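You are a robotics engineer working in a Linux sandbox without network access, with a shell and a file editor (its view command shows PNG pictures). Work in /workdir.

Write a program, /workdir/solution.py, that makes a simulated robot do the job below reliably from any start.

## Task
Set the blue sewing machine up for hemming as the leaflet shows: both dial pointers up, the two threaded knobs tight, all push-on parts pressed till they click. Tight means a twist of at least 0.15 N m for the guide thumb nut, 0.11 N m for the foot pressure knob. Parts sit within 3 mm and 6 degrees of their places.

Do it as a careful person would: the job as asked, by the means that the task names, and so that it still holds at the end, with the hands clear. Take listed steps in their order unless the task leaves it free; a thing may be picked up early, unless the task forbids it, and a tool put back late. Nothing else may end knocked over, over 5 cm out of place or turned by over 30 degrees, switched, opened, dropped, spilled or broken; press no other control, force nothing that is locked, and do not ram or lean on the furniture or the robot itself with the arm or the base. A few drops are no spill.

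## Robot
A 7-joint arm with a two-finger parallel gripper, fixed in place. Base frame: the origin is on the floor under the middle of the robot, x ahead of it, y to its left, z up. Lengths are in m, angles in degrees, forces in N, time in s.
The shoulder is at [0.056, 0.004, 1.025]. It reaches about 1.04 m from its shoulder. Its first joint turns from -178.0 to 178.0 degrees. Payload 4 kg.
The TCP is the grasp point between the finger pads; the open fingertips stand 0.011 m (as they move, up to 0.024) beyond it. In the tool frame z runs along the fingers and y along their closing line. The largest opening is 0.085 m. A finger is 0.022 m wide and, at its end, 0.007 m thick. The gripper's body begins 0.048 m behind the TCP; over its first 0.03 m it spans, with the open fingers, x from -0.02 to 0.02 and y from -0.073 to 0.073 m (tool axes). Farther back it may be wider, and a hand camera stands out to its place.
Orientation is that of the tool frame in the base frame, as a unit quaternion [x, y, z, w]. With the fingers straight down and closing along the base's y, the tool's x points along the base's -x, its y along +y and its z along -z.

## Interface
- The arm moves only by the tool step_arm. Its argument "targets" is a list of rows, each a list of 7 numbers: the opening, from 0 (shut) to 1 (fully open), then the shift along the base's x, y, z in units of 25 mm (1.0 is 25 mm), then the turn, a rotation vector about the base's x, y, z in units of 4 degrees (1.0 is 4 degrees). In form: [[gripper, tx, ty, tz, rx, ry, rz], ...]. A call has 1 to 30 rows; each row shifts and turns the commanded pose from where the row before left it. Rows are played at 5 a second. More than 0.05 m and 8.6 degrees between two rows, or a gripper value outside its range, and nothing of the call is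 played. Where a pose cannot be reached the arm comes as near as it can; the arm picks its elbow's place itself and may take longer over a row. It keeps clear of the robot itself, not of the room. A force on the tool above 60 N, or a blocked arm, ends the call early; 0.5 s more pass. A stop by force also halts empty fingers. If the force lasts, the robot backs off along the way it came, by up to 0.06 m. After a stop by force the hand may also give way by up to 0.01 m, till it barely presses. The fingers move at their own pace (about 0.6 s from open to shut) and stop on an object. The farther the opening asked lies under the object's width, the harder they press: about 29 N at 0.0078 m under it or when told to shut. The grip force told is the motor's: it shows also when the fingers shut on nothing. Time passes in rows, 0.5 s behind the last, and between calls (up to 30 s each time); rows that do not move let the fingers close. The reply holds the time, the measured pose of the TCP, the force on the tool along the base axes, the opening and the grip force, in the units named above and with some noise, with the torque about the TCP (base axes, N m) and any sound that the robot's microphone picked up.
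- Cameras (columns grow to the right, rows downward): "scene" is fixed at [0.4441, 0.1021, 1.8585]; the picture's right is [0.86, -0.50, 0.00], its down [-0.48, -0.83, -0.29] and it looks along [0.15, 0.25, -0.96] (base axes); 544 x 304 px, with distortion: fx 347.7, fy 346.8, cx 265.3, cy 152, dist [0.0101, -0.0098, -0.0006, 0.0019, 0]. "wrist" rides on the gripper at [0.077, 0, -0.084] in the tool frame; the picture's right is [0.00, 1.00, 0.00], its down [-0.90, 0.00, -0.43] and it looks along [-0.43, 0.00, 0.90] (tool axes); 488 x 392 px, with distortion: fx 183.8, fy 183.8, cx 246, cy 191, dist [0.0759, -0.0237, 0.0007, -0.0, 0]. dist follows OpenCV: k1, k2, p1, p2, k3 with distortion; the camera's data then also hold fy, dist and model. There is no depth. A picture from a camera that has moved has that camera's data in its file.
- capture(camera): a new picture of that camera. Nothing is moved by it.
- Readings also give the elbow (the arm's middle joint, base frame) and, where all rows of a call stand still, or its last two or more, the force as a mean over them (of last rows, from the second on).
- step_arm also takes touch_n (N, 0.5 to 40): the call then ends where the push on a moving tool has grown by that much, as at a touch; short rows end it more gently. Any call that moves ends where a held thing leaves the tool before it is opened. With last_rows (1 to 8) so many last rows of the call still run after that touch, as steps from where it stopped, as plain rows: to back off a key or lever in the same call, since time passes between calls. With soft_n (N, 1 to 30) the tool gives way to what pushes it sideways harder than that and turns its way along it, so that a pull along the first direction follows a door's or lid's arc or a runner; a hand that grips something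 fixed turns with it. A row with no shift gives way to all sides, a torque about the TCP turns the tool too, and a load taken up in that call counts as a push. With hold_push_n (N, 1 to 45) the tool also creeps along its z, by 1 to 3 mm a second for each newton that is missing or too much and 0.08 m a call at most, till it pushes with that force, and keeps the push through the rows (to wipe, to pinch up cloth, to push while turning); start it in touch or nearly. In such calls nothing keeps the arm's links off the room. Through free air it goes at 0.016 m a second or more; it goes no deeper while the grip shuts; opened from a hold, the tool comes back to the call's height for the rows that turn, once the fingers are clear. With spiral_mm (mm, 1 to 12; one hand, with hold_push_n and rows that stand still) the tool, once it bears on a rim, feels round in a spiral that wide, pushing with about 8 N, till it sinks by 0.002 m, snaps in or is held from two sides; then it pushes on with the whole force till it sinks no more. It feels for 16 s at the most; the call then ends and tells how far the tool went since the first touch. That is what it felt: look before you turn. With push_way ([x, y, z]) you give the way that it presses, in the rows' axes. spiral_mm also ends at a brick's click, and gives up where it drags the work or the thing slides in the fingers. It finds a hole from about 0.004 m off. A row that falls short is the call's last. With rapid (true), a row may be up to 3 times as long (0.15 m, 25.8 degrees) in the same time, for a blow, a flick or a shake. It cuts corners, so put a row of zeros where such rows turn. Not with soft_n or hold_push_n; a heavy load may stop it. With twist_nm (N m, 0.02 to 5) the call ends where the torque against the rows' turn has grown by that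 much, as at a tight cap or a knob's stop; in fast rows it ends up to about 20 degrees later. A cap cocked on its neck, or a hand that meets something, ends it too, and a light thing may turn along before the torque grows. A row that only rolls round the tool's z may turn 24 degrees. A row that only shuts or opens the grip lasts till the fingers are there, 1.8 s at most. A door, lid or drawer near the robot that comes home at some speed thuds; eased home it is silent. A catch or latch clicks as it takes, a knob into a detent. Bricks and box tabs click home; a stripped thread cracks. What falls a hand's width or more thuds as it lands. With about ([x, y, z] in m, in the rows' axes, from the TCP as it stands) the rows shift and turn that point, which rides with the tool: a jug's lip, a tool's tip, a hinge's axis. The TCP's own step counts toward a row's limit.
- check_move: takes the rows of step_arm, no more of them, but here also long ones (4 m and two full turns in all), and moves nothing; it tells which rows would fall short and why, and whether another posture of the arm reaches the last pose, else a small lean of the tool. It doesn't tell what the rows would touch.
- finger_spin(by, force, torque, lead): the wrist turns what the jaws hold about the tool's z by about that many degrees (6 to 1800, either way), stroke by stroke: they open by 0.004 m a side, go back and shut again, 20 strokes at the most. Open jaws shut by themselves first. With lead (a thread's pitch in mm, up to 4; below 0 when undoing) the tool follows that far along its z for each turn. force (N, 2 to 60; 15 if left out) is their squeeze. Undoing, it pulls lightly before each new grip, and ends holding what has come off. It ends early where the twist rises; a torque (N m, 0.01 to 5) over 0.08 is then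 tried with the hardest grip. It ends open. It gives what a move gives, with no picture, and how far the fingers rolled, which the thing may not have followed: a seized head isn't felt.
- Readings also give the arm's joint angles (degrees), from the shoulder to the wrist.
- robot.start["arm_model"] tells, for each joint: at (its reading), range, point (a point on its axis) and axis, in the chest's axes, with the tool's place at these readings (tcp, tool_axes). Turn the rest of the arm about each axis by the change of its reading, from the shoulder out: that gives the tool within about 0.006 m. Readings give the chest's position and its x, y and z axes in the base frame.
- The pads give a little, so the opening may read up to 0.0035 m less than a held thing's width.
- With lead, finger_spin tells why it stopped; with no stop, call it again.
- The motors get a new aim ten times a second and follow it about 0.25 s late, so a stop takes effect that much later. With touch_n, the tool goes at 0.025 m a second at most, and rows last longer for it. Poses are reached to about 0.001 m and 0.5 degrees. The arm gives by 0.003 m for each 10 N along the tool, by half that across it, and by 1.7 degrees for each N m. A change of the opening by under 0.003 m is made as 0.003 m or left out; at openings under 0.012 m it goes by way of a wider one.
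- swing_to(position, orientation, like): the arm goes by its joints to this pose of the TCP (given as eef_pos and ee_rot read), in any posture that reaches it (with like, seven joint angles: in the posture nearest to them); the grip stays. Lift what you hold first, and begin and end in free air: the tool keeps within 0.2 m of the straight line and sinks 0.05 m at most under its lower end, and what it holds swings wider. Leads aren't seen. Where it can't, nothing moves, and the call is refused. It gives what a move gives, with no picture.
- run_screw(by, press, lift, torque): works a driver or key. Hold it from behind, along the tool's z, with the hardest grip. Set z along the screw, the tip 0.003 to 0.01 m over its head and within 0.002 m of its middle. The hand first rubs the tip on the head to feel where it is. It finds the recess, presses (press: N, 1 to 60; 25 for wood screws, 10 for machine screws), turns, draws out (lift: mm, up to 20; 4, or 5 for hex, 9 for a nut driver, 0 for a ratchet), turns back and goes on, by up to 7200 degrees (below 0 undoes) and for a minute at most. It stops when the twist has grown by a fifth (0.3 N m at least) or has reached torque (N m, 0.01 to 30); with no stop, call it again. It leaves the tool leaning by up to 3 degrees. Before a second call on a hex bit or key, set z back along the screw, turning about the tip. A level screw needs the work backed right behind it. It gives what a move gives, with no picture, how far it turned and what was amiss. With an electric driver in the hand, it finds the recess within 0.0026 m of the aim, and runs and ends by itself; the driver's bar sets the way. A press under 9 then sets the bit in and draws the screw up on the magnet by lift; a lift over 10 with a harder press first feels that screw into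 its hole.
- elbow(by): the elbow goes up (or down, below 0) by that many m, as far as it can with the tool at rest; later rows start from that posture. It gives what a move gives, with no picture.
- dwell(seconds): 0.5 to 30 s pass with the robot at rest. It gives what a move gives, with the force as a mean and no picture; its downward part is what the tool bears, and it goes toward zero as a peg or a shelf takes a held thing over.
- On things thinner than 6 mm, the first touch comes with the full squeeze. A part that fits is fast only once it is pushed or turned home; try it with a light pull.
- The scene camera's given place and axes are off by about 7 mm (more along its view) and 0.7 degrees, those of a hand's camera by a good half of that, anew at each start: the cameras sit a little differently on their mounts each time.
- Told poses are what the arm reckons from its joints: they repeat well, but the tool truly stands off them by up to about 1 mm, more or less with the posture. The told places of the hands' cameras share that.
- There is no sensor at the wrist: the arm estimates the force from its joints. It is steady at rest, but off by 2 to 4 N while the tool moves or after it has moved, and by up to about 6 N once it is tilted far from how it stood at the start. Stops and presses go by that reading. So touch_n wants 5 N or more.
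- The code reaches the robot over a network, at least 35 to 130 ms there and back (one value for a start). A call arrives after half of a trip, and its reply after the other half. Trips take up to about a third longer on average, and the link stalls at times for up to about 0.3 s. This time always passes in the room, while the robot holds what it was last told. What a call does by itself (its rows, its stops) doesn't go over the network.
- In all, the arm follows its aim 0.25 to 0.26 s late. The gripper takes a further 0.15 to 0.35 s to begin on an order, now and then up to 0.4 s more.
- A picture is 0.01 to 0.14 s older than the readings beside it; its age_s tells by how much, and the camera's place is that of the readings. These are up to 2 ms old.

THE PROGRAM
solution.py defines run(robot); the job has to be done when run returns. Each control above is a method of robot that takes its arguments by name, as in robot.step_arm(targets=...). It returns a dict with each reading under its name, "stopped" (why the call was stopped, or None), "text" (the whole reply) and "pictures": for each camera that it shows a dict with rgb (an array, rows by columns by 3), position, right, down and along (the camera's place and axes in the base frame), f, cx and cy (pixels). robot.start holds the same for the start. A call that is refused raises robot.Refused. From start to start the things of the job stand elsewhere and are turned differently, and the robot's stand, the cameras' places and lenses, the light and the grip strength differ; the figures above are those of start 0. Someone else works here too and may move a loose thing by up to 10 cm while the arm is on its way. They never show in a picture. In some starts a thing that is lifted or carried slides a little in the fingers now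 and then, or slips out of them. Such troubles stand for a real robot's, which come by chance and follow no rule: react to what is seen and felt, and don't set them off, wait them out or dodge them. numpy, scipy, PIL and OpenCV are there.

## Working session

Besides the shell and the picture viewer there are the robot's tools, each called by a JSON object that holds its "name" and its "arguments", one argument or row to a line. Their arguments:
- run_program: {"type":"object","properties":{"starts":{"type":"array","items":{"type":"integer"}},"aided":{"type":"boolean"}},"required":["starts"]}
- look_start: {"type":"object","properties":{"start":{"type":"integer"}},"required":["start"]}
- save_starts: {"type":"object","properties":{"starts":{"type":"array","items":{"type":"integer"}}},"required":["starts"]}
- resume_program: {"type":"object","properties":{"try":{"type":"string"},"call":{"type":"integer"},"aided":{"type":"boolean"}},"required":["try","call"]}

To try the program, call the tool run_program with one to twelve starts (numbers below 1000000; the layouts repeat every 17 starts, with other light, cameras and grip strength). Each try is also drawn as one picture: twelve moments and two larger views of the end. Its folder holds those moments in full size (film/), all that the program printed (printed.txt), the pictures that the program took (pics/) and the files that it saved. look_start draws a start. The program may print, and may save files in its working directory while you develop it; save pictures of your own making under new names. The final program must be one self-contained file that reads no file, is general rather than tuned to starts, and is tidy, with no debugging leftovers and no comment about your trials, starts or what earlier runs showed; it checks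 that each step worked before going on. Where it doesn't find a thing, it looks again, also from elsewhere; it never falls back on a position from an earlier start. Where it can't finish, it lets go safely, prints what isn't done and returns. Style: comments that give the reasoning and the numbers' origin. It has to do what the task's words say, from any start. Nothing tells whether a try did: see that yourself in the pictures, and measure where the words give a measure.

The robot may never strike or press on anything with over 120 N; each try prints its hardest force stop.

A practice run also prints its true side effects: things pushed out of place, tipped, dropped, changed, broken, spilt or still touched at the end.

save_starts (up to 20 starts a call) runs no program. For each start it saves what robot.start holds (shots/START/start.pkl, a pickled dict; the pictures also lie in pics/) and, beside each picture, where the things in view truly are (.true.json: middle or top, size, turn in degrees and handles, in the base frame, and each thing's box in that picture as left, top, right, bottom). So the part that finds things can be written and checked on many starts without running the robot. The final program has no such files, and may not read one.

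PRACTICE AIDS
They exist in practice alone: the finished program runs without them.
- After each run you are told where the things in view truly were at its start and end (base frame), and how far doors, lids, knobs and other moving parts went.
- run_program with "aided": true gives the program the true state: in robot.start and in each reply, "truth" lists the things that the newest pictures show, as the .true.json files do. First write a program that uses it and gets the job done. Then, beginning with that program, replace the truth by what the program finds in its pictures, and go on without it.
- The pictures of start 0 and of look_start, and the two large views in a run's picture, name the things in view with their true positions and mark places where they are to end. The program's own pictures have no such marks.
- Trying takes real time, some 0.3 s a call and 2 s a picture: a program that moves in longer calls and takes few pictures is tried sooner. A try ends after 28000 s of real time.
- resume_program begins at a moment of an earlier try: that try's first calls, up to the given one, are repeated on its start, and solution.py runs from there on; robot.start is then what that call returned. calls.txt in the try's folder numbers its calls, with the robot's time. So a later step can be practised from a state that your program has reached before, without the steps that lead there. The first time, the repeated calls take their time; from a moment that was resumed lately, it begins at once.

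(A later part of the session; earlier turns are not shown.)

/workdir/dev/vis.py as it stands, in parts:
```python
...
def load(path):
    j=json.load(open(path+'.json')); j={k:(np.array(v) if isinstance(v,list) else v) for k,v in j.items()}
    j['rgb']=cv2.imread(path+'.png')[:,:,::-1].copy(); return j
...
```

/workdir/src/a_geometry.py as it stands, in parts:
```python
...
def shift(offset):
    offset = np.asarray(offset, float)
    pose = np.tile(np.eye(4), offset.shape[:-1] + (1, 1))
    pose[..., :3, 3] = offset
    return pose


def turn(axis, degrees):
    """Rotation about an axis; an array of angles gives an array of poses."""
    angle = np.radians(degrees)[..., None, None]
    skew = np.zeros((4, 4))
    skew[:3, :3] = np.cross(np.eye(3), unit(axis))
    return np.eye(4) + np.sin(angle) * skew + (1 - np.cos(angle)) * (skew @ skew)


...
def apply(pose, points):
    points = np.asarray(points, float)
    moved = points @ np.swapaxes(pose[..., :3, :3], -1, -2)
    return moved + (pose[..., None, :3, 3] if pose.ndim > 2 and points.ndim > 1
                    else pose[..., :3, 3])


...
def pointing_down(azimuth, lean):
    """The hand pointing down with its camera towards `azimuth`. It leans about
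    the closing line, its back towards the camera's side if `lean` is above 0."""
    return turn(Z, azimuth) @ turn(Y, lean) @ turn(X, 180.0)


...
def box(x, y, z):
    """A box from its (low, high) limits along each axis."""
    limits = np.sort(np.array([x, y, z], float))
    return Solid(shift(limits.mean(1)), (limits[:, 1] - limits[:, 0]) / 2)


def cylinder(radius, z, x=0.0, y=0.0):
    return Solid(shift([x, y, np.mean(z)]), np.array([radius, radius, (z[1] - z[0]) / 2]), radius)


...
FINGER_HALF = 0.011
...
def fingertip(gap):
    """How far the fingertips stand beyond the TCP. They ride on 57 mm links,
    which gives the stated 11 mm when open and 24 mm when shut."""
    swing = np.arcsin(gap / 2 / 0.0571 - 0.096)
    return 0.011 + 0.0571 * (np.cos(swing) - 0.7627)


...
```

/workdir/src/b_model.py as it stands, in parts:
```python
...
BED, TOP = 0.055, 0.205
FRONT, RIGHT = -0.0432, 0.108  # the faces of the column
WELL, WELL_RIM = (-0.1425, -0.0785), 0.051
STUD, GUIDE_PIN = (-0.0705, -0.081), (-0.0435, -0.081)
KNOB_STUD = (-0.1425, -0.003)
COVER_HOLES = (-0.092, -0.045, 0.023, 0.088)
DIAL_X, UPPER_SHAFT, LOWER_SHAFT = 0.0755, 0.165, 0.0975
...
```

```bash
cd /workdir && cat src/b_model.py src/c_motion.py src/d_vision.py
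```

```text
# -------------------------------------------------------------- the machine
# Its frame: on the table under the middle of the black patch on top,
# x towards the handwheel, y towards the leaflet.

BED, TOP = 0.055, 0.205
FRONT, RIGHT = -0.0432, 0.108  # the faces of the column
WELL, WELL_RIM = (-0.1425, -0.0785), 0.051
STUD, GUIDE_PIN = (-0.0705, -0.081), (-0.0435, -0.081)
KNOB_STUD = (-0.1425, -0.003)
COVER_HOLES = (-0.092, -0.045, 0.023, 0.088)
DIAL_X, UPPER_SHAFT, LOWER_SHAFT = 0.0755, 0.165, 0.0975

MACHINE = [
    box((-0.189, 0.113), (-0.123, 0.05), (0, BED)),
    box((-0.21, 0.134), (-0.05, -0.025), (0, 0.008)),  # the lugs that bolt it down
    box((-0.169, -0.113), (FRONT, 0.034), (0.085, TOP)),  # head
    box((-0.153, -0.132), (-0.034, 0.005), (BED, 0.085)),  # presser foot
    box((-0.113, 0.042), (-0.034, 0.034), (0.135, TOP)),  # arm
    box((0.042, RIGHT), (FRONT, 0.037), (BED, TOP)),  # column
]
FITTINGS = [
    box((-0.021, -0.003), (0.034, 0.048), (0.15, 0.274)),  # thread hook
    box((RIGHT, 0.131), (-0.009, 0.001), (UPPER_SHAFT - 0.005, UPPER_SHAFT + 0.005)),
    cylinder(0.004, (BED, 0.071), *STUD),
    cylinder(0.004, (TOP, 0.216), *KNOB_STUD),
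    *(cylinder(0.006, (TOP, top), x) for x, top in zip(COVER_HOLES, (0.217, 0.225, 0.217, 0.231))),
    *(box((DIAL_X - 0.004, DIAL_X + 0.004), (-0.058, FRONT), (z - 0.004, z + 0.004))
      for z in (UPPER_SHAFT, LOWER_SHAFT)),
]
# The leaflet's stand and the wall, with the play in where they stand.
FURNITURE = [
    box((-0.35, 0.15), (0.192, 0.6), (0.16, 0.2)),
    box((-0.35, -0.27), (0.2, 0.6), (0, 0.2)),
    box((0.06, 0.15), (0.2, 0.6), (0, 0.2)),
    *(box((-0.33, 0.13), (0.215 + 0.04 * k, 0.6), (0.2, 0.26 + 0.06 * k)) for k in range(5)),
    box((-1.0, 1.0), (0.42, 0.8), (0, 1.2)),
]


# ------------------------------------------------------------------- motion

class Motion:
    """Moves the arm among known solids and keeps its latest readings."""

    def __init__(self, robot):
        self.robot = robot
        self.reading = robot.start
        self.arm = Kinematics(robot.start)
        self.opening = OPEN  # the opening that is asked for
        self.load = []  # solids of the held part, in the tool frame
        self.heard = ""

    @property
    def tool(self):
        pose = shift(self.reading["eef_pos"])
        pose[:3, :3] = Rotation.from_quat(self.reading["ee_rot"]).as_matrix()
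        return pose

    @property
    def joints(self):
        return np.array(self.reading["joint angles"])

    @property
    def gap(self):
        return self.reading["finger_gap"]

    @property
    def force(self):
        return np.array(self.reading["wrist_force"])

    def call(self, control, **arguments):
        self.reading = getattr(self.robot, control)(**arguments)
        self.heard += self.reading["text"]
        return self.reading["stopped"]

    def play(self, rows, **options):
        """Play rows of (shift in m, rotation vector in degrees); tells why they stopped."""
        targets = [[self.opening / OPEN, *map(float, row[:3] / 0.025), *map(float, row[3:] / 4)]
                   for row in rows]
        for first in range(0, len(targets), 30):
            stopped = self.call("step_arm", targets=targets[first:first + 30], **options)
            if stopped:
                return stopped
        return None

    def rest(self, rows=1, **options):
        return self.play(np.zeros((rows, 6)), **options)

    def grip(self, opening):
        self.opening = float(np.clip(opening, 0, OPEN))
        self.rest()

    def straight(self, target, stride=0.02, **options):
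        """Go to a pose in a straight line, `stride` m a row."""
        tool = self.tool
        spin = Rotation.from_matrix(target[:3, :3] @ tool[:3, :3].T).as_rotvec(degrees=True)
        way = np.r_[target[:3, 3] - tool[:3, 3], spin]
        count = int(max(np.linalg.norm(way[:3]) / stride, np.linalg.norm(spin) / 8)) + 1
        return self.play(np.tile(way / count, (count, 1)), **options)

    def reach(self, target, stride=0.02):
        """A straight move through free air that has to arrive."""
        if self.straight(target, stride):
            raise Trouble("the hand met something on its way")
        if np.linalg.norm(self.tool[:3, 3] - target[:3, 3]) > 0.0004:
            self.straight(target, stride)
        if np.linalg.norm(self.tool[:3, 3] - target[:3, 3]) > 0.003:
            raise Trouble("the hand fell short of its pose")

    def clearance(self, solids, q, points):
        tools = self.arm.forward(q)[0]
        return np.minimum(distance_to(solids, apply(tools, points)).min(1),
                          self.arm.link_clearance(solids, q))

    def rate(self, solids, ways):
        """The best posture and its cost for each way (n x k poses, joined by straight moves)."""
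        q, cost = self.arm.postures(ways.reshape(-1, 4, 4))
        q, cost = q.reshape(*ways.shape[:2], -1, 7), cost.reshape(*ways.shape[:2], -1).max(1)
        cost[np.ptp(q, axis=1).max(-1) > 100] = np.inf  # a joint would pass through its end
        for _ in range(4):
            best = cost.argmin(1)
            chosen = q[np.arange(len(q)), :, best]
            room = self.arm.link_clearance(solids, chosen.reshape(-1, 7)).reshape(len(q), -1).min(1)
            costs = np.where(room > 0.015, cost.min(1), np.inf)
            cost[room <= 0.015, best[room <= 0.015]] = np.inf
        return chosen[:, 0], costs

    def route(self, solids, goal):
        """Postures that lead to the goal by free joint moves, over things where need be."""
        ends = np.array([self.joints, goal])
        tools = self.arm.forward(ends)[0]
        nodes, raised = [ends], ends
        for lift in (0.06, 0.13, 0.2, 0.28, 0.36):
            raised = self.arm.refine(raised, shift(lift * Z) @ tools)
            nodes.append(raised)
        # High over the table's near edge the wrist can turn freely.
        nodes.append([[heading(tool[:3, 3] - self.arm.shoulder), 12, 0, 72, 0, 85, end[6]]
                      for tool in tools for end in ends])
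        nodes = np.vstack(nodes)
        points = cloud(fingers(self.gap) + hand_body(self.gap) + self.load, 0.016)
        room = self.clearance(solids, ends, points)
        length = np.linalg.norm((nodes[:, None] - nodes) * [1, 1, 1, 1, 0.6, 0.6, 0.4], axis=2) + 15
        checked = set()
        while True:
            total, before = dijkstra(length, indices=0, return_predecessors=True)
            if not np.isfinite(total[1]):
                raise Trouble("no free way for the arm")
            path = [1]
            while path[0]:
                path.insert(0, before[path[0]])
            unchecked = [leg for leg in zip(path, path[1:]) if leg not in checked]
            if not unchecked:
                return nodes[path]
            a, b = unchecked[0]
            checked.add((a, b))
            share = np.linspace(0, 1, int(length[a, b] / 2.5))[:, None]
            q = nodes[a] + share * (nodes[b] - nodes[a])
            # 25 mm of room, or near an end of the way nearly what that end has.
            away = np.linalg.norm(self.arm.forward(q)[0][:, None, :3, 3] - tools[:, :3, 3], axis=2)
            needed = np.minimum((0.7 * room - 0.002 + 0.05 * away).min(1), 0.025)
            if (self.clearance(solids, q, points) < needed).any():
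                length[a, b] = length[b, a] = np.inf

    def travel(self, solids, target, posture):
        """Go to a pose in the given posture, in swings short enough to keep to the route."""
        goal = self.arm.refine(posture[None], target[None])[0]
        path = self.route(solids, goal)
        for a, b in zip(path, path[1:]):
            for q in self.swings(a, b):
                pose = target if np.allclose(q, goal) else self.arm.forward(q[None])[0][0]
                try:
                    stopped = self.call(
                        "swing_to", position=pose[:3, 3].tolist(), like=q.tolist(),
                        orientation=Rotation.from_matrix(pose[:3, :3]).as_quat().tolist())
                except self.robot.Refused as refusal:
                    raise Trouble(f"the arm cannot swing there ({refusal})") from None
                if stopped:
                    raise Trouble("the arm met something on its way")

    def swings(self, a, b):
        """Split a joint move until each piece is within what swing_to accepts."""
        share = np.linspace(0, 1, 9)[:, None]
        track = self.arm.forward(a + share * (b - a))[0][:, :3, 3]
        bulge = np.linalg.norm(track - track[0] - share * (track[-1] - track[0]), axis=1).max()
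        if bulge < 0.12 and track[:, 2].min() > track[[0, -1], 2].min() - 0.03:
            return [b]
        return self.swings(a, (a + b) / 2) + self.swings((a + b) / 2, b)


# ------------------------------------------------------------------- vision

class View:
    """A picture with its camera; `mount` corrects the camera's told pose."""

    def __init__(self, picture, gap=None):
        self.rgb = picture["rgb"].astype(np.float32)
        self.told = shift(picture["position"])
        axes = np.array([picture["right"], picture["down"], picture["along"]]).T
        self.told[:3, :3] = Rotation.from_matrix(axes).as_matrix()
        self.focal = np.array([picture["f"], picture.get("fy", picture["f"])])
        self.centre = np.array([picture["cx"], picture["cy"]])
        self.dist = np.array(picture.get("dist", np.zeros(5)))
        self.gap = gap
        self.seat(np.eye(4))

    def seat(self, mount):
        self.pose = self.told @ mount
        self.eye = self.pose[:3, 3]

    @property
    def tool(self):
        return self.told @ inverse(CAMERA)

    def project(self, points):
        """Pixels of base-frame points; those behind or far beside land outside."""
        local = (points - self.eye) @ self.pose[:3, :3]
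        flat = local[..., :2] / np.maximum(local[..., 2:], 1e-3)
        r2 = np.minimum((flat ** 2).sum(-1, keepdims=True), 3.0)
        k1, k2, p1, p2, k3 = self.dist
        cross = 2 * flat[..., :1] * flat[..., 1:]
        bent = (flat * (1 + r2 * (k1 + r2 * (k2 + r2 * k3)))
                + cross * [p1, p2] + (r2 + 2 * np.minimum(flat ** 2, 3.0)) * [p2, p1])
        return bent * self.focal + self.centre

    def sample(self, pixels, image=None, method=cv2.INTER_LINEAR):
        grid = np.clip(pixels, -99, 9999).reshape(len(pixels), -1, 2).astype(np.float32)
        values = cv2.remap(self.rgb if image is None else image, grid, None, method)
        return values.reshape(pixels.shape[:-1] + values.shape[2:])
```

```bash
cd /workdir && cat dev/survey0.py dev/edge.py dev/coarse.py dev/vis.py dev/sheet.py; cat shots/0/pics/*scene*.true.json | head -c 3000; ls shots/0 shots/0/pics runs
```

```text
import pickle
def rough_machine(view, centre, half, res):
    n=int(2*half/res); g=(np.arange(n)-n//2)*res
    P=np.stack([*np.meshgrid(g+centre[0],g+centre[1]),np.full((n,n),TABLE+TOP)],-1)
    im=view.sample(view.project(P)); L=np.log(im+10)
    lum=L.mean(2); blue=np.clip((L[...,2]-L[...,0]+0.17)/0.12,0,1)*np.clip((0.22-L[...,1]+L[...,2])/0.08,0,1)*(im.sum(2)>150)
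    k=int(0.18/res); g=(np.arange(2*k+1)-k)*res; XX,YY=np.meshgrid(g,g); best=[]
    for a in range(0,360,3):
        x=XX*np.cos(np.radians(a))+YY*np.sin(np.radians(a)); y=-XX*np.sin(np.radians(a))+YY*np.cos(np.radians(a))
        dark=(abs(x)<0.1)&(abs(y)<0.019); fr=(x>-0.165)&(x<0.11)&(abs(y)<0.032)&~((abs(x)<0.105)&(abs(y)<0.024))
        dark=(dark/dark.sum()).astype(np.float32); fr=(fr/fr.sum()).astype(np.float32)
        s=np.clip(cv2.filter2D(lum,-1,fr-dark),0,1.5)*np.clip(cv2.filter2D(blue,-1,fr-dark*0.5),0,1)
        j,i=np.unravel_index(np.argmax(s),s.shape); best.append((s[j,i],*P[j,i,:2],a))
    return max(best)
def run(robot):
    m=Motion(robot); log=[]
    def cap(tag,cam='wrist'):
        time.sleep(0.3); r=robot.capture(camera=cam)
        log.append(dict(tag=tag,pic=r['pictures'][cam],reading={k:v for k,v in m.reading.items() if k!='pictures'},truth=r.get('truth')))
        return View(r['pictures'][cam],m.gap)
    e=np.array(robot.start['eef_pos'])
    k=int(np.argmin([np.linalg.norm(e-x) for x in EEF])); M=flat_pose(*POSES[k][:2],TABLE,POSES[k][2])
    solids=[s.placed(M) for s in MACHINE+FITTINGS+FURNITURE]+[box((-1,2),(-2,2),(0,TABLE+0.1))]
    pts=cloud(fingers(OPEN)+hand_body(OPEN),0.016)
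    def look(eye,heights,azs,leans,tag):
        opts=[(h,a,l) for h in heights for a in azs for l in leans]
        T=np.array([M@pointing_down(a,l) for h,a,l in opts])
        T[:,:3,3]=np.array([apply(M,[*eye,h]) for h,a,l in opts])-T[:,:3,:3]@CAMERA[:3,3]
        q,c=m.rate(solids,T[:,None]); o=np.array(opts)
        c=c+(o[:,0]-heights[0])*15+((o[:,2]-leans[0])/20)**2+(wrap(o[:,1]-azs[0])/45)**2
        c[distance_to(solids,apply(T,pts)).min(1)<0.035]=np.inf
        i=int(c.argmin())
        if not np.isfinite(c[i]): print(tag,'none'); return
        t=time.process_time()
        try: m.travel(solids,T[i],q[i])
        except Trouble as e: print(tag,opts[i],e,q[i].round()); return
        print(tag,opts[i],round(c[i],1),np.abs(q[i]-m.joints).max().round(1),m.reading['time_s'],round(time.process_time()-t,1))
        cap(tag)
    H=(0.27,0.31,0.35,0.39,0.43,0.47); A=lambda a:[a+d for d in (0,-20,20,-40,40,-60,60)]; L=(-15,-25,-35,-45,-5)
    look((-0.03,-0.08),H[3:],A(90),L,'m')
    for g in (0.0,OPEN):
        m.grip(g); cap('g')
    for eye in ((-0.16,-0.2),(-0.38,-0.2),(-0.4,0.0),(-0.3,0.13),(-0.1,0.12),(0.08,0.12),(0.27,0.12),(0.24,-0.04),(0.26,-0.22),(0.05,-0.21)):
        look(eye,H,A(90),L,'s')
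    look((0.05,-0.1),H,A(180),(0,-10,10,-20),'c'); look((-0.12,-0.12),H,A(-60),(0,-10,10,20),'c'); look((-0.15,-0.06),H,A(0),(0,-10,10,-20),'c')
    for g in (0.04,0.0): m.grip(g); cap('g')
    cap('scene','scene')
    pickle.dump(dict(log=log,layout=k,start=robot.start),open('log.pkl','wb'))
import sys; sys.path.insert(0,'dev')
from meas import *
def un(v): return v/np.linalg.norm(v,axis=-1,keepdims=True)
def circle(c,r,u,v,n=40,a0=0,a1=360):
    a=np.radians(np.linspace(a0,a1,n,endpoint=False))[:,None]; o=np.cos(a)*np.array(u)+np.sin(a)*np.array(v)
    return np.array(c)+r*o,-np.sin(a)*np.array(u)+np.cos(a)*np.array(v),o
def line(a,b,out,n=12,m=0.08):
    a,b=np.array(a,float),np.array(b,float); t=np.linspace(m,1-m,n)[:,None]
    return a+t*(b-a),np.tile(un(b-a),(n,1)),np.tile(un(np.array(out,float)),(n,1))
def cat(*xs): return tuple(np.vstack(k) for k in zip(*xs))
def rectz(x0,x1,y0,y1,z,n=12,ny=8):
    return cat(line((x0,y0,z),(x1,y0,z),(0,-1,0),n),line((x0,y1,z),(x1,y1,z),(0,1,0),n),line((x0,y0,z),(x0,y1,z),(-1,0,0),ny),line((x1,y0,z),(x1,y1,z),(1,0,0),ny))
def cyl(a,b,r,eye,n=5):
    a,b=np.array(a,float),np.array(b,float); s=un(np.cross(b-a,(a+b)/2-eye))
    return cat(line(a+r*s,b+r*s,s,n),line(a-r*s,b-r*s,-s,n))
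def search(c,P,T,O,w,reach):
    uv=proj(c,P); t=un(proj(c,P+1e-4*T)-uv); n=t[:,::-1]*[1,-1]
    n*=np.sign(np.sum(n*(proj(c,P+1e-4*O)-uv),1))[:,None]
    s=np.arange(-reach-1,reach+1.01,0.25)
    g=(uv[:,None,None]+s[None,:,None,None]*n[:,None,None]+np.array([-.7,0,.7])[None,None,:,None]*t[:,None,None]).astype(np.float32)
    if 'f32' not in c: c['f32']=c['rgb'].astype(np.float32)
    pr=cv2.remap(c['f32'],g[...,0].reshape(len(P),-1),g[...,1].reshape(len(P),-1),cv2.INTER_CUBIC).reshape(len(P),len(s),3,3).mean(2)
    pr=pr/(pr.mean(1,keepdims=True)+8)
    d=pr[:,:-6]-pr[:,6:]; ss=s[3:-3]
    e=np.linalg.norm(d,axis=2) if w is None else d@np.array(w,float)
    k=np.clip(np.argmax(e[:,1:-1],1)+1,1,len(ss)-2); i=np.arange(len(P))
    a,b,cc=e[i,k-1],e[i,k],e[i,k+1]; off=ss[k]+0.25*np.clip(0.5*(a-cc)/np.minimum(a-2*b+cc,-1e-9),-1,1)
    ok=(b>0.04)&(b>=a)&(b>=cc)&(uv[:,0]>3)&(uv[:,0]<c['rgb'].shape[1]-4)&(uv[:,1]>3)&(uv[:,1]<c['rgb'].shape[0]-4)&((P-c['position'])@c['along']>0.02)
    return uv+off[:,None]*n,n,ok
def fit(cs,shape,x0,w,F,reaches=(4,2.5,1.5,1.5),dbg=None):
    o,B=F; x=np.array(x0,float)
    def W(x,c):
        P,T,O=shape(x,B@(c['position']-o)); return o+P@B,T@B,O@B
    for r in reaches:
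        obs=[search(c,*W(x,c),w,r) for c in cs]
        f=lambda x: np.concatenate([np.sum((proj(c,W(x,c)[0])-m)*n,1)[ok] for c,(m,n,ok) in zip(cs,obs)])
        s=least_squares(f,x,loss='cauchy',f_scale=max(0.3,r/5),x_scale=1e-3); x=s.x
    return x,np.median(np.abs(s.fun)),len(s.fun)
def show(n,r): print(n,np.round(r[0]*1e3,2),round(r[1],2),r[2])
if __name__=='__main__':
    F=frame(0.53,0.30,-45); X,Y,Z=np.eye(3); S=lambda *i:[C[k] for k in i]
    top=S(1,2,3,5,6,7,8,9,10,11,13,14,15,23,27)
    def blk(x,e):
        P,T,O=rectz(*x[:5],30); P[:,1]+=x[5]*(P[:,0]-0.078); return P,T,O
    show('black',fit(top,blk,[-0.025,0.181,0.027,0.071,0.9445,0],(-1,-1,-1),F))
    bed=S(16,17,18,19,20,22,23,24,25,27)
    show('well',fit(bed,lambda x,e:circle(x[:3],x[3],X,Y),[-0.0645,-0.031,0.79,0.0165],(1,0,-1),F))
    show('plate',fit(bed,lambda x,e:rectz(*x),[-0.097,-0.02,0.0,0.05,0.795],(1,0,-1),F))
    show('recess',fit(bed,lambda x,e:rectz(*x),[-0.089,-0.041,-0.058,-0.002,0.794],(-1,-1,-1),F))
    show('stud',fit(S(16,17,18,20,21,23,24,25,27,28),lambda x,e:cyl((x[0],x[1],0.797),(x[0],x[1],0.806),x[2],e),[0.009,-0.033,0.002],(1,0,-1),F))
    show('pin',fit(S(16,17,18,20,21,24,25,28),lambda x,e:cyl((x[0],x[1],0.795),(x[0],x[1],0.799),x[2],e),[0.034,-0.033,0.0015],(1,0,-1),F))
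    fr=S(23,24,25,27,28,29)
    for n,x0,r in (('sock1',-0.015,0.006),('pin2',0.032,0.0045),('sock3',0.1,0.006),('pin4',0.165,0.0045)):
        show(n,fit(fr,lambda x,e:cyl((x[0],x[1],0.946),(x[0],x[1],0.953),x[2],e),[x0,0.048,r],(1,1,1),F))
    for n,x0 in (('sock1',-0.015),('sock3',0.1)):
        show(n+'hole',fit(top,lambda x,e:circle(x[:3],x[3],X,Y,16),[x0,0.048,0.955,0.003],(-1,-1,-1),F,(2,1.5,1)))
    show('foot',fit(S(23,25,27,1,7,10,13),lambda x,e:cyl((x[0],x[1],0.946),(x[0],x[1],0.953),x[2],e),[-0.068,0.048,0.003],(1,0,-1),F))
    for z in (0.904,0.836):
        show('dialcollar',fit(fr,lambda x,e:circle(x[:3],x[3],X,Z),[0.1535,0.004,z,0.0075],(1,0,-1),F))
        show('dialshaft',fit(fr+S(16),lambda x,e:cyl((x[0],-0.006,x[1]),(x[0],-0.012,x[1]),x[2],e),[0.1535,z,0.003],(1,0,-1),F))
    show('hw',fit(S(23,24,27,28,29,6,9),lambda x,e:cyl((0.197,x[0],x[1]),(0.204,x[0],x[1]),x[2],e),[0.048,0.903,0.004],None,F))
    o,B=F
    for n,obs in {'dial tip':[(24,(153.5,.004,895)),(25,(162,.004,895.5)),(28,(129.5,.004,883))],'hw tip':[(28,(.19,66,882.5)),(29,(.19,62,884))]}.items():
        print(n,np.round(B@(tri([(C[i],proj(C[i],o+np.array([v if abs(v)<1 else v/1e3 for v in p])@B)) for i,p in obs])-o)*1e3,1))
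    r1,r2=(0.17,0.23),(0.88,0.93); res=0.0002
    a=[grid(plane(C[i],F,1,0.048,r1,r2,res),r1,r2,res,0.005,2) for i in (23,24,27,28,29)]
    r1=(-0.01,0.05); r2=(0.78,0.83)
    b=[grid(plane(C[i],F,1,-0.033,r1,r2,res),r1,r2,res,0.005,2) for i in (17,20,21,25,28)]
    r1=(0.04,0.10); r2=(0.94,1.07)
    c=[grid(plane(C[i],F,1,0.095,r1,r2,res*2),r1,r2,res*2,0.01,2) for i in (23,27,28,29,25)]
    a,b,c=np.hstack(a),np.hstack(b),np.hstack(c); W=max(a.shape[1],b.shape[1])
    save('v/a.png',np.vstack([np.pad(k,((0,0),(0,W-k.shape[1]),(0,0))) for k in (a,b,c)]))
import sys; sys.path.insert(0,'dev')
from edge import *
def machine(c,centre=(0.45,0.0),half=0.75,res=0.004):
    n=int(2*half/res); o=np.array([centre[0]-half,centre[1]-half,0.9443])
    im=rect(c,o,np.array([1.,0,0]),np.array([0,1.,0]),n,n,res).astype(np.float32); L=np.log(im+10)
    lum=L.mean(2); blue=np.clip((L[...,2]-L[...,0]+0.17)/0.12,0,1)*np.clip((0.22-L[...,1]+L[...,2])/0.08,0,1)*(im.sum(2)>90)
    k=int(0.18/res); g=(np.arange(2*k+1)-k)*res; X,Y=np.meshgrid(g,g); best=[]
    for a in range(0,360,3):
        x=X*np.cos(np.radians(a))+Y*np.sin(np.radians(a)); y=-X*np.sin(np.radians(a))+Y*np.cos(np.radians(a))
        dark=(abs(x)<0.1)&(abs(y)<0.019); fr=(x>-0.165)&(x<0.11)&(abs(y)<0.032)&~((abs(x)<0.105)&(abs(y)<0.024))
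        dark=(dark/dark.sum()).astype(np.float32); fr=(fr/fr.sum()).astype(np.float32)
        s=np.clip(cv2.filter2D(lum,-1,fr-dark),0,1.5)*np.clip(cv2.filter2D(blue,-1,fr-dark*0.5),0,1)
        j,i=np.unravel_index(np.argmax(s),s.shape); best.append((s[j,i],o[0]+i*res,o[1]+j*res,(a+180)%360-180))
    return max(best)
if __name__=='__main__':
    import time; out=[]
    for i in range(17):
        t=time.time(); r=machine(load(f'shots/{i}/pics/000_scene')); w=machine(load(f'shots/{i}/pics/000_wrist'))
        o,B=frame(*r[1:]); out.append(r)
        print(i,np.round(r,3),np.round(w,3),'robot in M',np.round(B@(np.array([0.06,0,0])-o),2)[:2],round(time.time()-t,1))
    np.save('dev/poses.npy',out)
import json,cv2,numpy as np
import numpy; numpy.set_printoptions(suppress=True,linewidth=200)
def load(path):
    j=json.load(open(path+'.json')); j={k:(np.array(v) if isinstance(v,list) else v) for k,v in j.items()}
    j['rgb']=cv2.imread(path+'.png')[:,:,::-1].copy(); return j
def KD(c): return np.array([[c['f'],0,c['cx']],[0,c['fy'],c['cy']],[0,0,1.]]),np.array(c['dist'],float)
def RC(c): return np.array([c['right'],c['down'],c['along']],float)
def ray(c,uv):
    K,D=KD(c); n=cv2.undistortPoints(np.array(uv,float).reshape(-1,1,2),K,D).reshape(-1,2)
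    d=np.c_[n,np.ones(len(n))]@RC(c); return d/np.linalg.norm(d,axis=1)[:,None]
def proj(c,P):
    P=np.asarray(P,float); q=(P-c['position'])@RC(c).T
    x,y=q[...,0]/q[...,2],q[...,1]/q[...,2]; k1,k2,p1,p2,k3=c['dist']; r=np.minimum(x*x+y*y,3.5); s=1+k1*r+k2*r*r
    return np.stack([c['f']*(x*s+2*p1*x*y+p2*(r+2*x*x))+c['cx'],c['fy']*(y*s+p1*(r+2*y*y)+2*p2*x*y)+c['cy']],-1)
def tri(obs):
    A=np.zeros((3,3));b=np.zeros(3)
    for c,uv in obs:
        d=ray(c,uv)[0]; P=np.eye(3)-np.outer(d,d); A+=P; b+=P@c['position']
    return np.linalg.solve(A,b)
def rect(c,o,u,v,w,h,res):
    X,Y=np.meshgrid(np.arange(w)*res,np.arange(h)*res)
    uv=proj(c,o+X[...,None]*u+Y[...,None]*v).astype(np.float32)
    return cv2.remap(c['rgb'],uv[...,0],uv[...,1],cv2.INTER_CUBIC)
def save(n,im): cv2.imwrite(n,np.ascontiguousarray(im[:,:,::-1]))
import sys,cv2,glob,numpy as np,os
# sheet.py run cols scale idx...   (idx into the sorted wrist pictures; crop via env CROP=l,t,r,b)
run,cols,sc=sys.argv[1],int(sys.argv[2]),float(sys.argv[3])
d=glob.glob(f'runs/{run}*')[0]
f=sorted(glob.glob(d+'/pics/*wrist.png'),key=lambda x:int(os.path.basename(x).split('_')[0]))
idx=[]
for a in sys.argv[4:]:
    if ':' in a:
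        l,h=a.split(':'); idx+=list(range(len(f)))[int(l) if l else None:int(h) if h else None]
    else: idx.append(int(a))
l,t,r,b=map(int,os.environ.get('CROP','0,0,488,300').split(','))
ims=[]
for i in idx:
    im=cv2.resize(cv2.imread(f[i])[t:b,l:r],None,fx=sc,fy=sc,interpolation=cv2.INTER_CUBIC)
    ims.append(cv2.putText(im,f'{i}/{os.path.basename(f[i])[:-10]}',(3,15),0,0.5,(0,255,0),1))
while len(ims)%cols: ims.append(ims[0]*0)
cv2.imwrite('v/a.png',np.vstack([np.hstack(ims[i:i+cols]) for i in range(0,len(ims),cols)])); print(len(f))
{"time_s": 0.0, "things": [{"name": "bobbin case", "centre": [0.5, 0.193, 0.747], "size": [0.032, 0.032, 0.014], "yaw": -52.0, "tilt": 0, "foot_top_z": [0.74, 0.755], "box": [264, 220, 274, 231]}, {"name": "wound bobbin", "centre": [0.316, 0.232, 0.746], "size": [0.02, 0.02, 0.012], "yaw": -114.0, "tilt": 0, "foot_top_z": [0.74, 0.752], "box": [208, 242, 215, 248]}, {"name": "hem guide", "centre": [0.282, 0.324, 0.748], "size": [0.078, 0.056, 0.016], "yaw": -43.0, "tilt": 0, "foot_top_z": [0.74, 0.756], "box": [173, 213, 202, 231]}, {"name": "top cover", "centre": [0.442, 0.152, 0.746], "size": [0.218, 0.056, 0.012], "yaw": -45.0, "tilt": 0, "foot_top_z": [0.74, 0.752], "box": [223, 229, 296, 265]}, {"name": "spool felt", "centre": [0.361, 0.395, 0.754], "size": [0.032, 0.032, 0.005], "yaw": -45.0, "tilt": 0, "foot_top_z": [0.752, 0.757], "box": [195, 188, 205, 198]}, {"name": "hemming thread spool", "centre": [0.757, 0.159, 0.768], "size": [0.032, 0.032, 0.056], "yaw": -158.0, "tilt": 0, "foot_top_z": [0.74, 0.796], "box": [337, 186, 351, 199]}, {"name": "bare steel bobbin", "centre": [0.621, 0.072, 0.746], "size": [0.02, 0.02, 0.012], "yaw": 153.0, "tilt": 0, "foot_top_z": [0.74, 0.752], "box": [319, 237, 325, 243]}, {"name": "bobbin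 cover", "centre": [0.314, 0.442, 0.758], "size": [0.046, 0.054, 0.012], "yaw": -45.0, "tilt": 0, "foot_top_z": [0.752, 0.764], "box": [171, 178, 190, 198]}, {"name": "guide thumb nut", "centre": [0.614, 0.414, 0.745], "size": [0.023, 0.023, 0.011], "yaw": -27.0, "tilt": 0, "foot_top_z": [0.74, 0.751]}, {"name": "stitch dial", "centre": [0.649, 0.008, 0.749], "size": [0.043, 0.043, 0.018], "yaw": -11.0, "tilt": 0, "foot_top_z": [0.74, 0.758], "box": [333, 247, 349, 261]}, {"name": "length dial", "centre": [0.703, 0.099, 0.749], "size": [0.043, 0.043, 0.018], "yaw": -109.0, "tilt": 0, "foot_top_z": [0.74, 0.758], "box": [332, 212, 346, 226]}, {"name": "small handwheel", "centre": [0.825, 0.207, 0.751], "size": [0.055, 0.055, 0.022], "yaw": 77.0, "tilt": 0, "foot_top_z": [0.74, 0.762], "box": [342, 163, 361, 181]}, {"name": "foot pressure knob", "centre": [0.366, 0.284, 0.749], "size": [0.025, 0.025, 0.018], "yaw": -101.0, "tilt": 0, "foot_top_z": [0.74, 0.758], "box": [213, 218, 222, 226]}, {"name": "thread guide post", "centre": [0.356, 0.491, 0.766], "size": [0.016, 0.016, 0.037], "yaw": -45.0, "tilt": 0, "foot_top_z": [0.748, 0.785], "box": [180, 164, 188, 171]}, {"name": "tension wheel", "centre": [0.35, 0.156, 0.747], "size": [0.023, 0.023, 0.014], "yaw": 55.0, "tilt": 0, "foot_top_z": [0.74, 0.754], "box": [229, 257, 237, 265]}, {"name": "spool pin", "centre": [0.406, 0.442, 0.791], "size": [0.018, 0.018, 0.087], "yaw": -45.0, "tilt": 0, "foot_top_z": [0.748, 0.835], "box": [201, 167, 208, 176]}]}runs:
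002_start1
003_start0
004_start0
005_start0
006_start0
007_start0
008_start0
009_start0
010_start0
011_start0
012_start0
013_start1
013_start2
013_start4
013_start5
013_start6
013_start8

shots/0:
pics
start.pkl

shots/0/pics:
000_scene.json
000_scene.png
000_scene.true.json
000_wrist.json
000_wrist.png
000_wrist.true.json
```

View /workdir/start0/pics/000_scene.png

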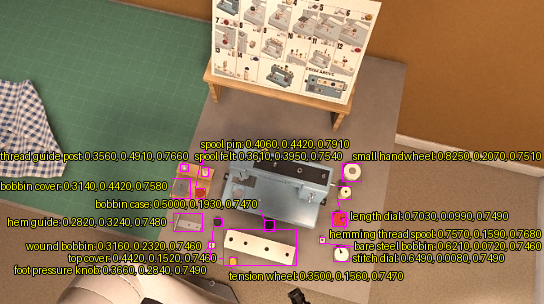

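```bash
cd /workdir && CROP=0,0,488,392 python3 dev/sheet.py 012 3 1.0 0:12
```

```text
19
```

View /workdir/v/a.png

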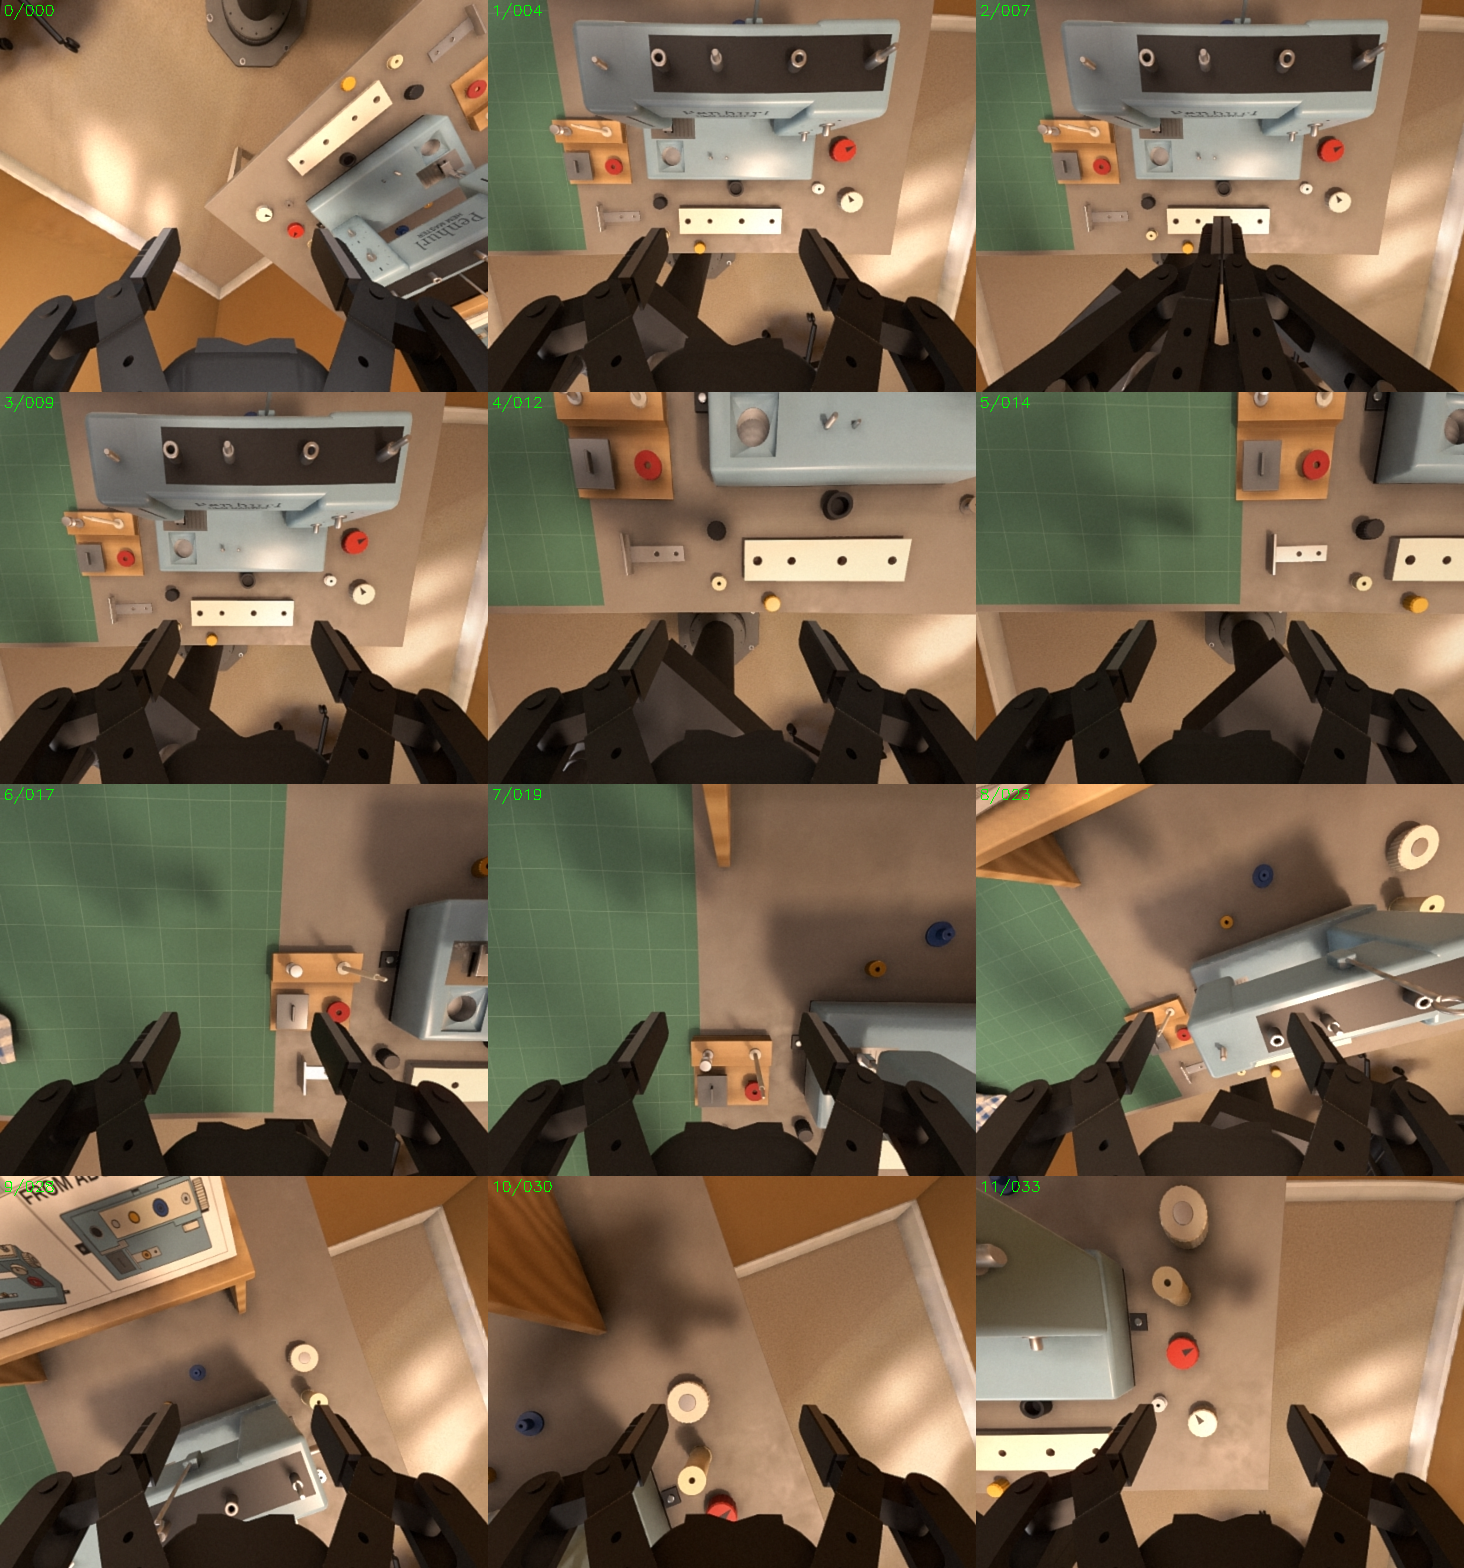

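```bash
cd /workdir && cat > src/e_parts.py <<'EOF'


# ---------------------------------------------------------------- the parts
# A part's frame stands under its middle as it lies there, z up.

ALL_ROUND = tuple(range(-180, 180, 15))
LEANS = (0, -12, 12, -24, 24, -36, -48)


@dataclass(eq=False)
class Part:
    name: str
    shape: list  # solids
    seat: np.ndarray  # where it belongs, in the machine's frame
    entry: float  # how far before its seat it meets its pin or socket
    width: float  # between the finger pads
    hold: tuple  # x of the grip, and the height of the lowest fingertip
    sides: tuple = ALL_ROUND  # azimuths from which it can be gripped
    keyed: bool = False  # its turn on the seat matters
    leans: tuple = LEANS
    rests: float = 0.0  # height of its foot over the table, where it lies

    def grasp(self, lean):
        """The tool pose for a grip from azimuth 0. The more the hand leans, the nearer
        the pads' lowest corner comes to the axis, so that they keep a long contact."""
        pose, side = pointing_down(0.0, lean), np.sign(lean)
        offset = FINGER_HALF * np.cos(np.radians(lean)) * max(0, 1 - abs(lean) / 50)
        corner = apply(pose, [side * FINGER_HALF, 0, fingertip(self.width)])
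        return shift([side * offset, 0, self.hold[1]] - corner) @ pose

    def grasps(self, lean):
        return shift(self.hold[0] * X) @ turn(Z, np.array(self.sides, float)) @ self.grasp(lean)


def disc(name, radius, height, seat, entry, hold, **more):
    return Part(name, [cylinder(radius, (0, height))], seat, entry, 2 * radius, (0, hold), **more)


def on_top(hole, height):
    return shift([COVER_HOLES[hole], 0, height])


def on_front(height):
    """A dial's seat: its face to the front and its pointer, the part's x, up."""
    return shift([DIAL_X, FRONT - 0.002, height]) @ turn(X, 90.0) @ turn(Z, 90.0)


CASE = disc("bobbin case", 0.016, 0.0145, shift([*WELL, 0.0365]), 0.0145, 0.008)
BOBBIN = disc("wound bobbin", 0.0102, 0.012, shift([*WELL, 0.0385]), 0.0125, 0.005)
LID = Part("bobbin cover", [box((-0.023, 0.023), (-0.027, 0.027), (0, 0.004)),
                            box((-0.002, 0.002), (-0.012, 0.012), (0.004, 0.012))],
           shift([*WELL, WELL_RIM]), 0.004, 0.004, (0, 0.0055), (-90, 90), True, rests=0.012)
GUIDE = Part("hem guide", [box((-0.036, 0.039), (-0.011, 0.011), (0, 0.003)),
                           box((-0.039, -0.036), (-0.028, 0.028), (0, 0.016))],
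             shift([STUD[0] - 0.0023, STUD[1], BED]), 0.016, 0.003, (-0.0375, 0.005), (-90, 90), True)
NUT = disc("guide thumb nut", 0.0115, 0.011, shift([*STUD, BED + 0.003]), 0.013, 0.003, leans=(0,))
LENGTH_DIAL = disc("length dial", 0.0215, 0.018, on_front(LOWER_SHAFT), 0.011, 0.004, keyed=True,
                   leans=(-24, -36, -48))
STITCH_DIAL = replace(LENGTH_DIAL, name="stitch dial", seat=on_front(UPPER_SHAFT))
HANDWHEEL = disc("small handwheel", 0.0275, 0.022,
                 shift([RIGHT + 0.004, -0.004, UPPER_SHAFT]) @ turn(Y, 90.0), 0.018, 0.004,
                 leans=(-24, -36, -48, -56))
COVER = Part("top cover", [box((-0.109, 0.109), (-0.028, 0.028), (0, 0.012))],
             shift([-0.001, 0, TOP]), 0.026, 0.056, (0.028, 0.003), (0, 180), True)
KNOB = disc("foot pressure knob", 0.0125, 0.018, shift([*KNOB_STUD, TOP]), 0.011, 0.006, leans=(0,))
POST = Part("thread guide post", [cylinder(0.003, (0, 0.012)), cylinder(0.008, (0.012, 0.037))],
            on_top(0, TOP), 0.012, 0.015, (0, 0.022), rests=0.008)
TENSION = disc("tension wheel", 0.0115, 0.014, on_top(1, TOP + 0.012), 0.008, 0.004)
BARE_BOBBIN = disc("bare steel bobbin", 0.01, 0.012, on_top(3, TOP + 0.012), 0.014, 0.002)
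SPOOL_PIN = Part("spool pin", [cylinder(0.0033, (0, 0.087)), cylinder(0.009, (0.012, 0.014))],
                 on_top(2, TOP), 0.012, 0.0065, (0, 0.04), rests=0.008)
FELT = disc("spool felt", 0.016, 0.005, on_top(2, TOP + 0.014), 0.073, 0.0005, rests=0.012)
SPOOL = disc("hemming thread spool", 0.016, 0.056, on_top(2, TOP + 0.019), 0.068, 0.03)
CAP = disc("spool cap", 0.017, 0.014, on_top(2, TOP + 0.075), 0.012, 0.0015)

# In the order of the leaflet.
PARTS = (CASE, BOBBIN, LID, GUIDE, NUT, LENGTH_DIAL, STITCH_DIAL, HANDWHEEL, COVER, KNOB,
         POST, TENSION, BARE_BOBBIN, SPOOL_PIN, FELT, SPOOL, CAP)
EOF
python3 - <<'EOF'
import pickle
d=pickle.load(open('/workdir/runs/012_start0/log.pkl','rb'))
T={}
for e in d['log']:
    for t in e['truth'] or []:
        if isinstance(t,dict): T[t['name']]=t
print(type(d['log'][0]['truth']))
for k,v in T.items(): print(k,v['centre'],v['size'],v['yaw'],v.get('foot_top_z'),[x for x in v if x not in('name','centre','size','yaw','foot_top_z','box','tilt')])
print(d['log'][3]['reading']['text'])
import numpy as np
from scipy.spatial.transform import Rotation as R
for r in ('012_start0','013_start1','013_start4'):
  d=pickle.load(open(f'/workdir/runs/{r}/log.pkl','rb'))
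  o=[]
  for e in d['log'][:-1]:
    Rm=R.from_quat(e['reading']['ee_rot']).as_matrix(); o.append(Rm.T@(np.array(e['pic']['position'])-e['reading']['eef_pos']))
  print(np.mean(o,0).round(5),np.std(o,0).round(5))
  print(np.mean([np.array([e['pic'][k] for k in ('right','down','along')])@R.from_quat(e['reading']['ee_rot']).as_matrix() for e in d['log'][:-1]],0).round(4).tolist())
EOF
```

```text
<class 'list'>
bobbin case [0.5, 0.193, 0.747] [0.032, 0.032, 0.014] -52.0 [0.74, 0.755] []
wound bobbin [0.316, 0.232, 0.746] [0.02, 0.02, 0.012] -114.0 [0.74, 0.752] []
hem guide [0.282, 0.324, 0.748] [0.078, 0.056, 0.016] -43.0 [0.74, 0.756] []
top cover [0.442, 0.152, 0.746] [0.218, 0.056, 0.012] -45.0 [0.74, 0.752] []
spool felt [0.361, 0.395, 0.754] [0.032, 0.032, 0.005] -45.0 [0.752, 0.757] []
hemming thread spool [0.757, 0.159, 0.768] [0.032, 0.032, 0.056] -158.0 [0.74, 0.796] []
bare steel bobbin [0.621, 0.072, 0.746] [0.02, 0.02, 0.012] 153.0 [0.74, 0.752] []
bobbin cover [0.314, 0.442, 0.758] [0.046, 0.054, 0.012] -45.0 [0.752, 0.764] []
stitch dial [0.649, 0.008, 0.749] [0.043, 0.043, 0.018] -11.0 [0.74, 0.758] []
length dial [0.703, 0.099, 0.749] [0.043, 0.043, 0.018] -109.0 [0.74, 0.758] []
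small handwheel [0.825, 0.207, 0.751] [0.055, 0.055, 0.022] 77.0 [0.74, 0.762] []
foot pressure knob [0.366, 0.284, 0.749] [0.025, 0.025, 0.018] -101.0 [0.74, 0.758] []
thread guide post [0.356, 0.491, 0.766] [0.016, 0.016, 0.037] -45.0 [0.748, 0.785] []
tension wheel [0.35, 0.156, 0.747] [0.023, 0.023, 0.014] 55.0 [0.74, 0.754] []
spool pin [0.406, 0.442, 0.791] [0.018, 0.018, 0.087] -45.0 [0.748, 0.835] []
spool cap [0.704, 0.391, 0.747] [0.034, 0.034, 0.014] 150.0 [0.74, 0.754] []
guide thumb nut [0.614, 0.414, 0.745] [0.023, 0.023, 0.011] -27.0 [0.74, 0.751] []
pin rack [0.353, 0.438, 0.749] [0.12, 0.12, 0.018] -45.0 [0.74, 0.758] []
time_s: 17.2
eef_pos: [0.3267, 0.2129, 0.9091]
ee_rot: [0.916, 0.379, 0.122, -0.05]
wrist_force: [1.9, 1.5, 0.3]
torque: [-0.12, 0.25, -0.15]
finger_gap: 0.0851
finger_force: 0.1
joint angles: [34.1, 7.1, -2.6, 131.2, -4.0, 26.8, 11.6]
elbow: [0.106, 0.0248, 1.442]
chest position: [0.0002, -0.0, 1.0247]
chest axes: [[1.0, 0.0, 0.0], [0.0, 1.0, 0.0], [0.0, 0.0, 1.0]]
[ 0.07606 -0.00072 -0.0832 ] [0.00067 0.00076 0.00033]
[[-0.0007, 1.0, -0.0007], [-0.9026, -0.0009, -0.4306], [-0.4306, 0.0004, 0.9026]]
[ 0.07579 -0.00019 -0.08338] [0.00064 0.00087 0.0005 ]
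[[0.0011, 1.0, 0.0006], [-0.903, 0.0012, -0.4297], [-0.4297, -0.0001, 0.903]]
[ 0.07601 -0.00026 -0.0838 ] [0.00057 0.00054 0.00025]
[[-0.0013, 1.0, -0.0017], [-0.9029, -0.0019, -0.4298], [-0.4298, 0.0009, 0.9029]]
```

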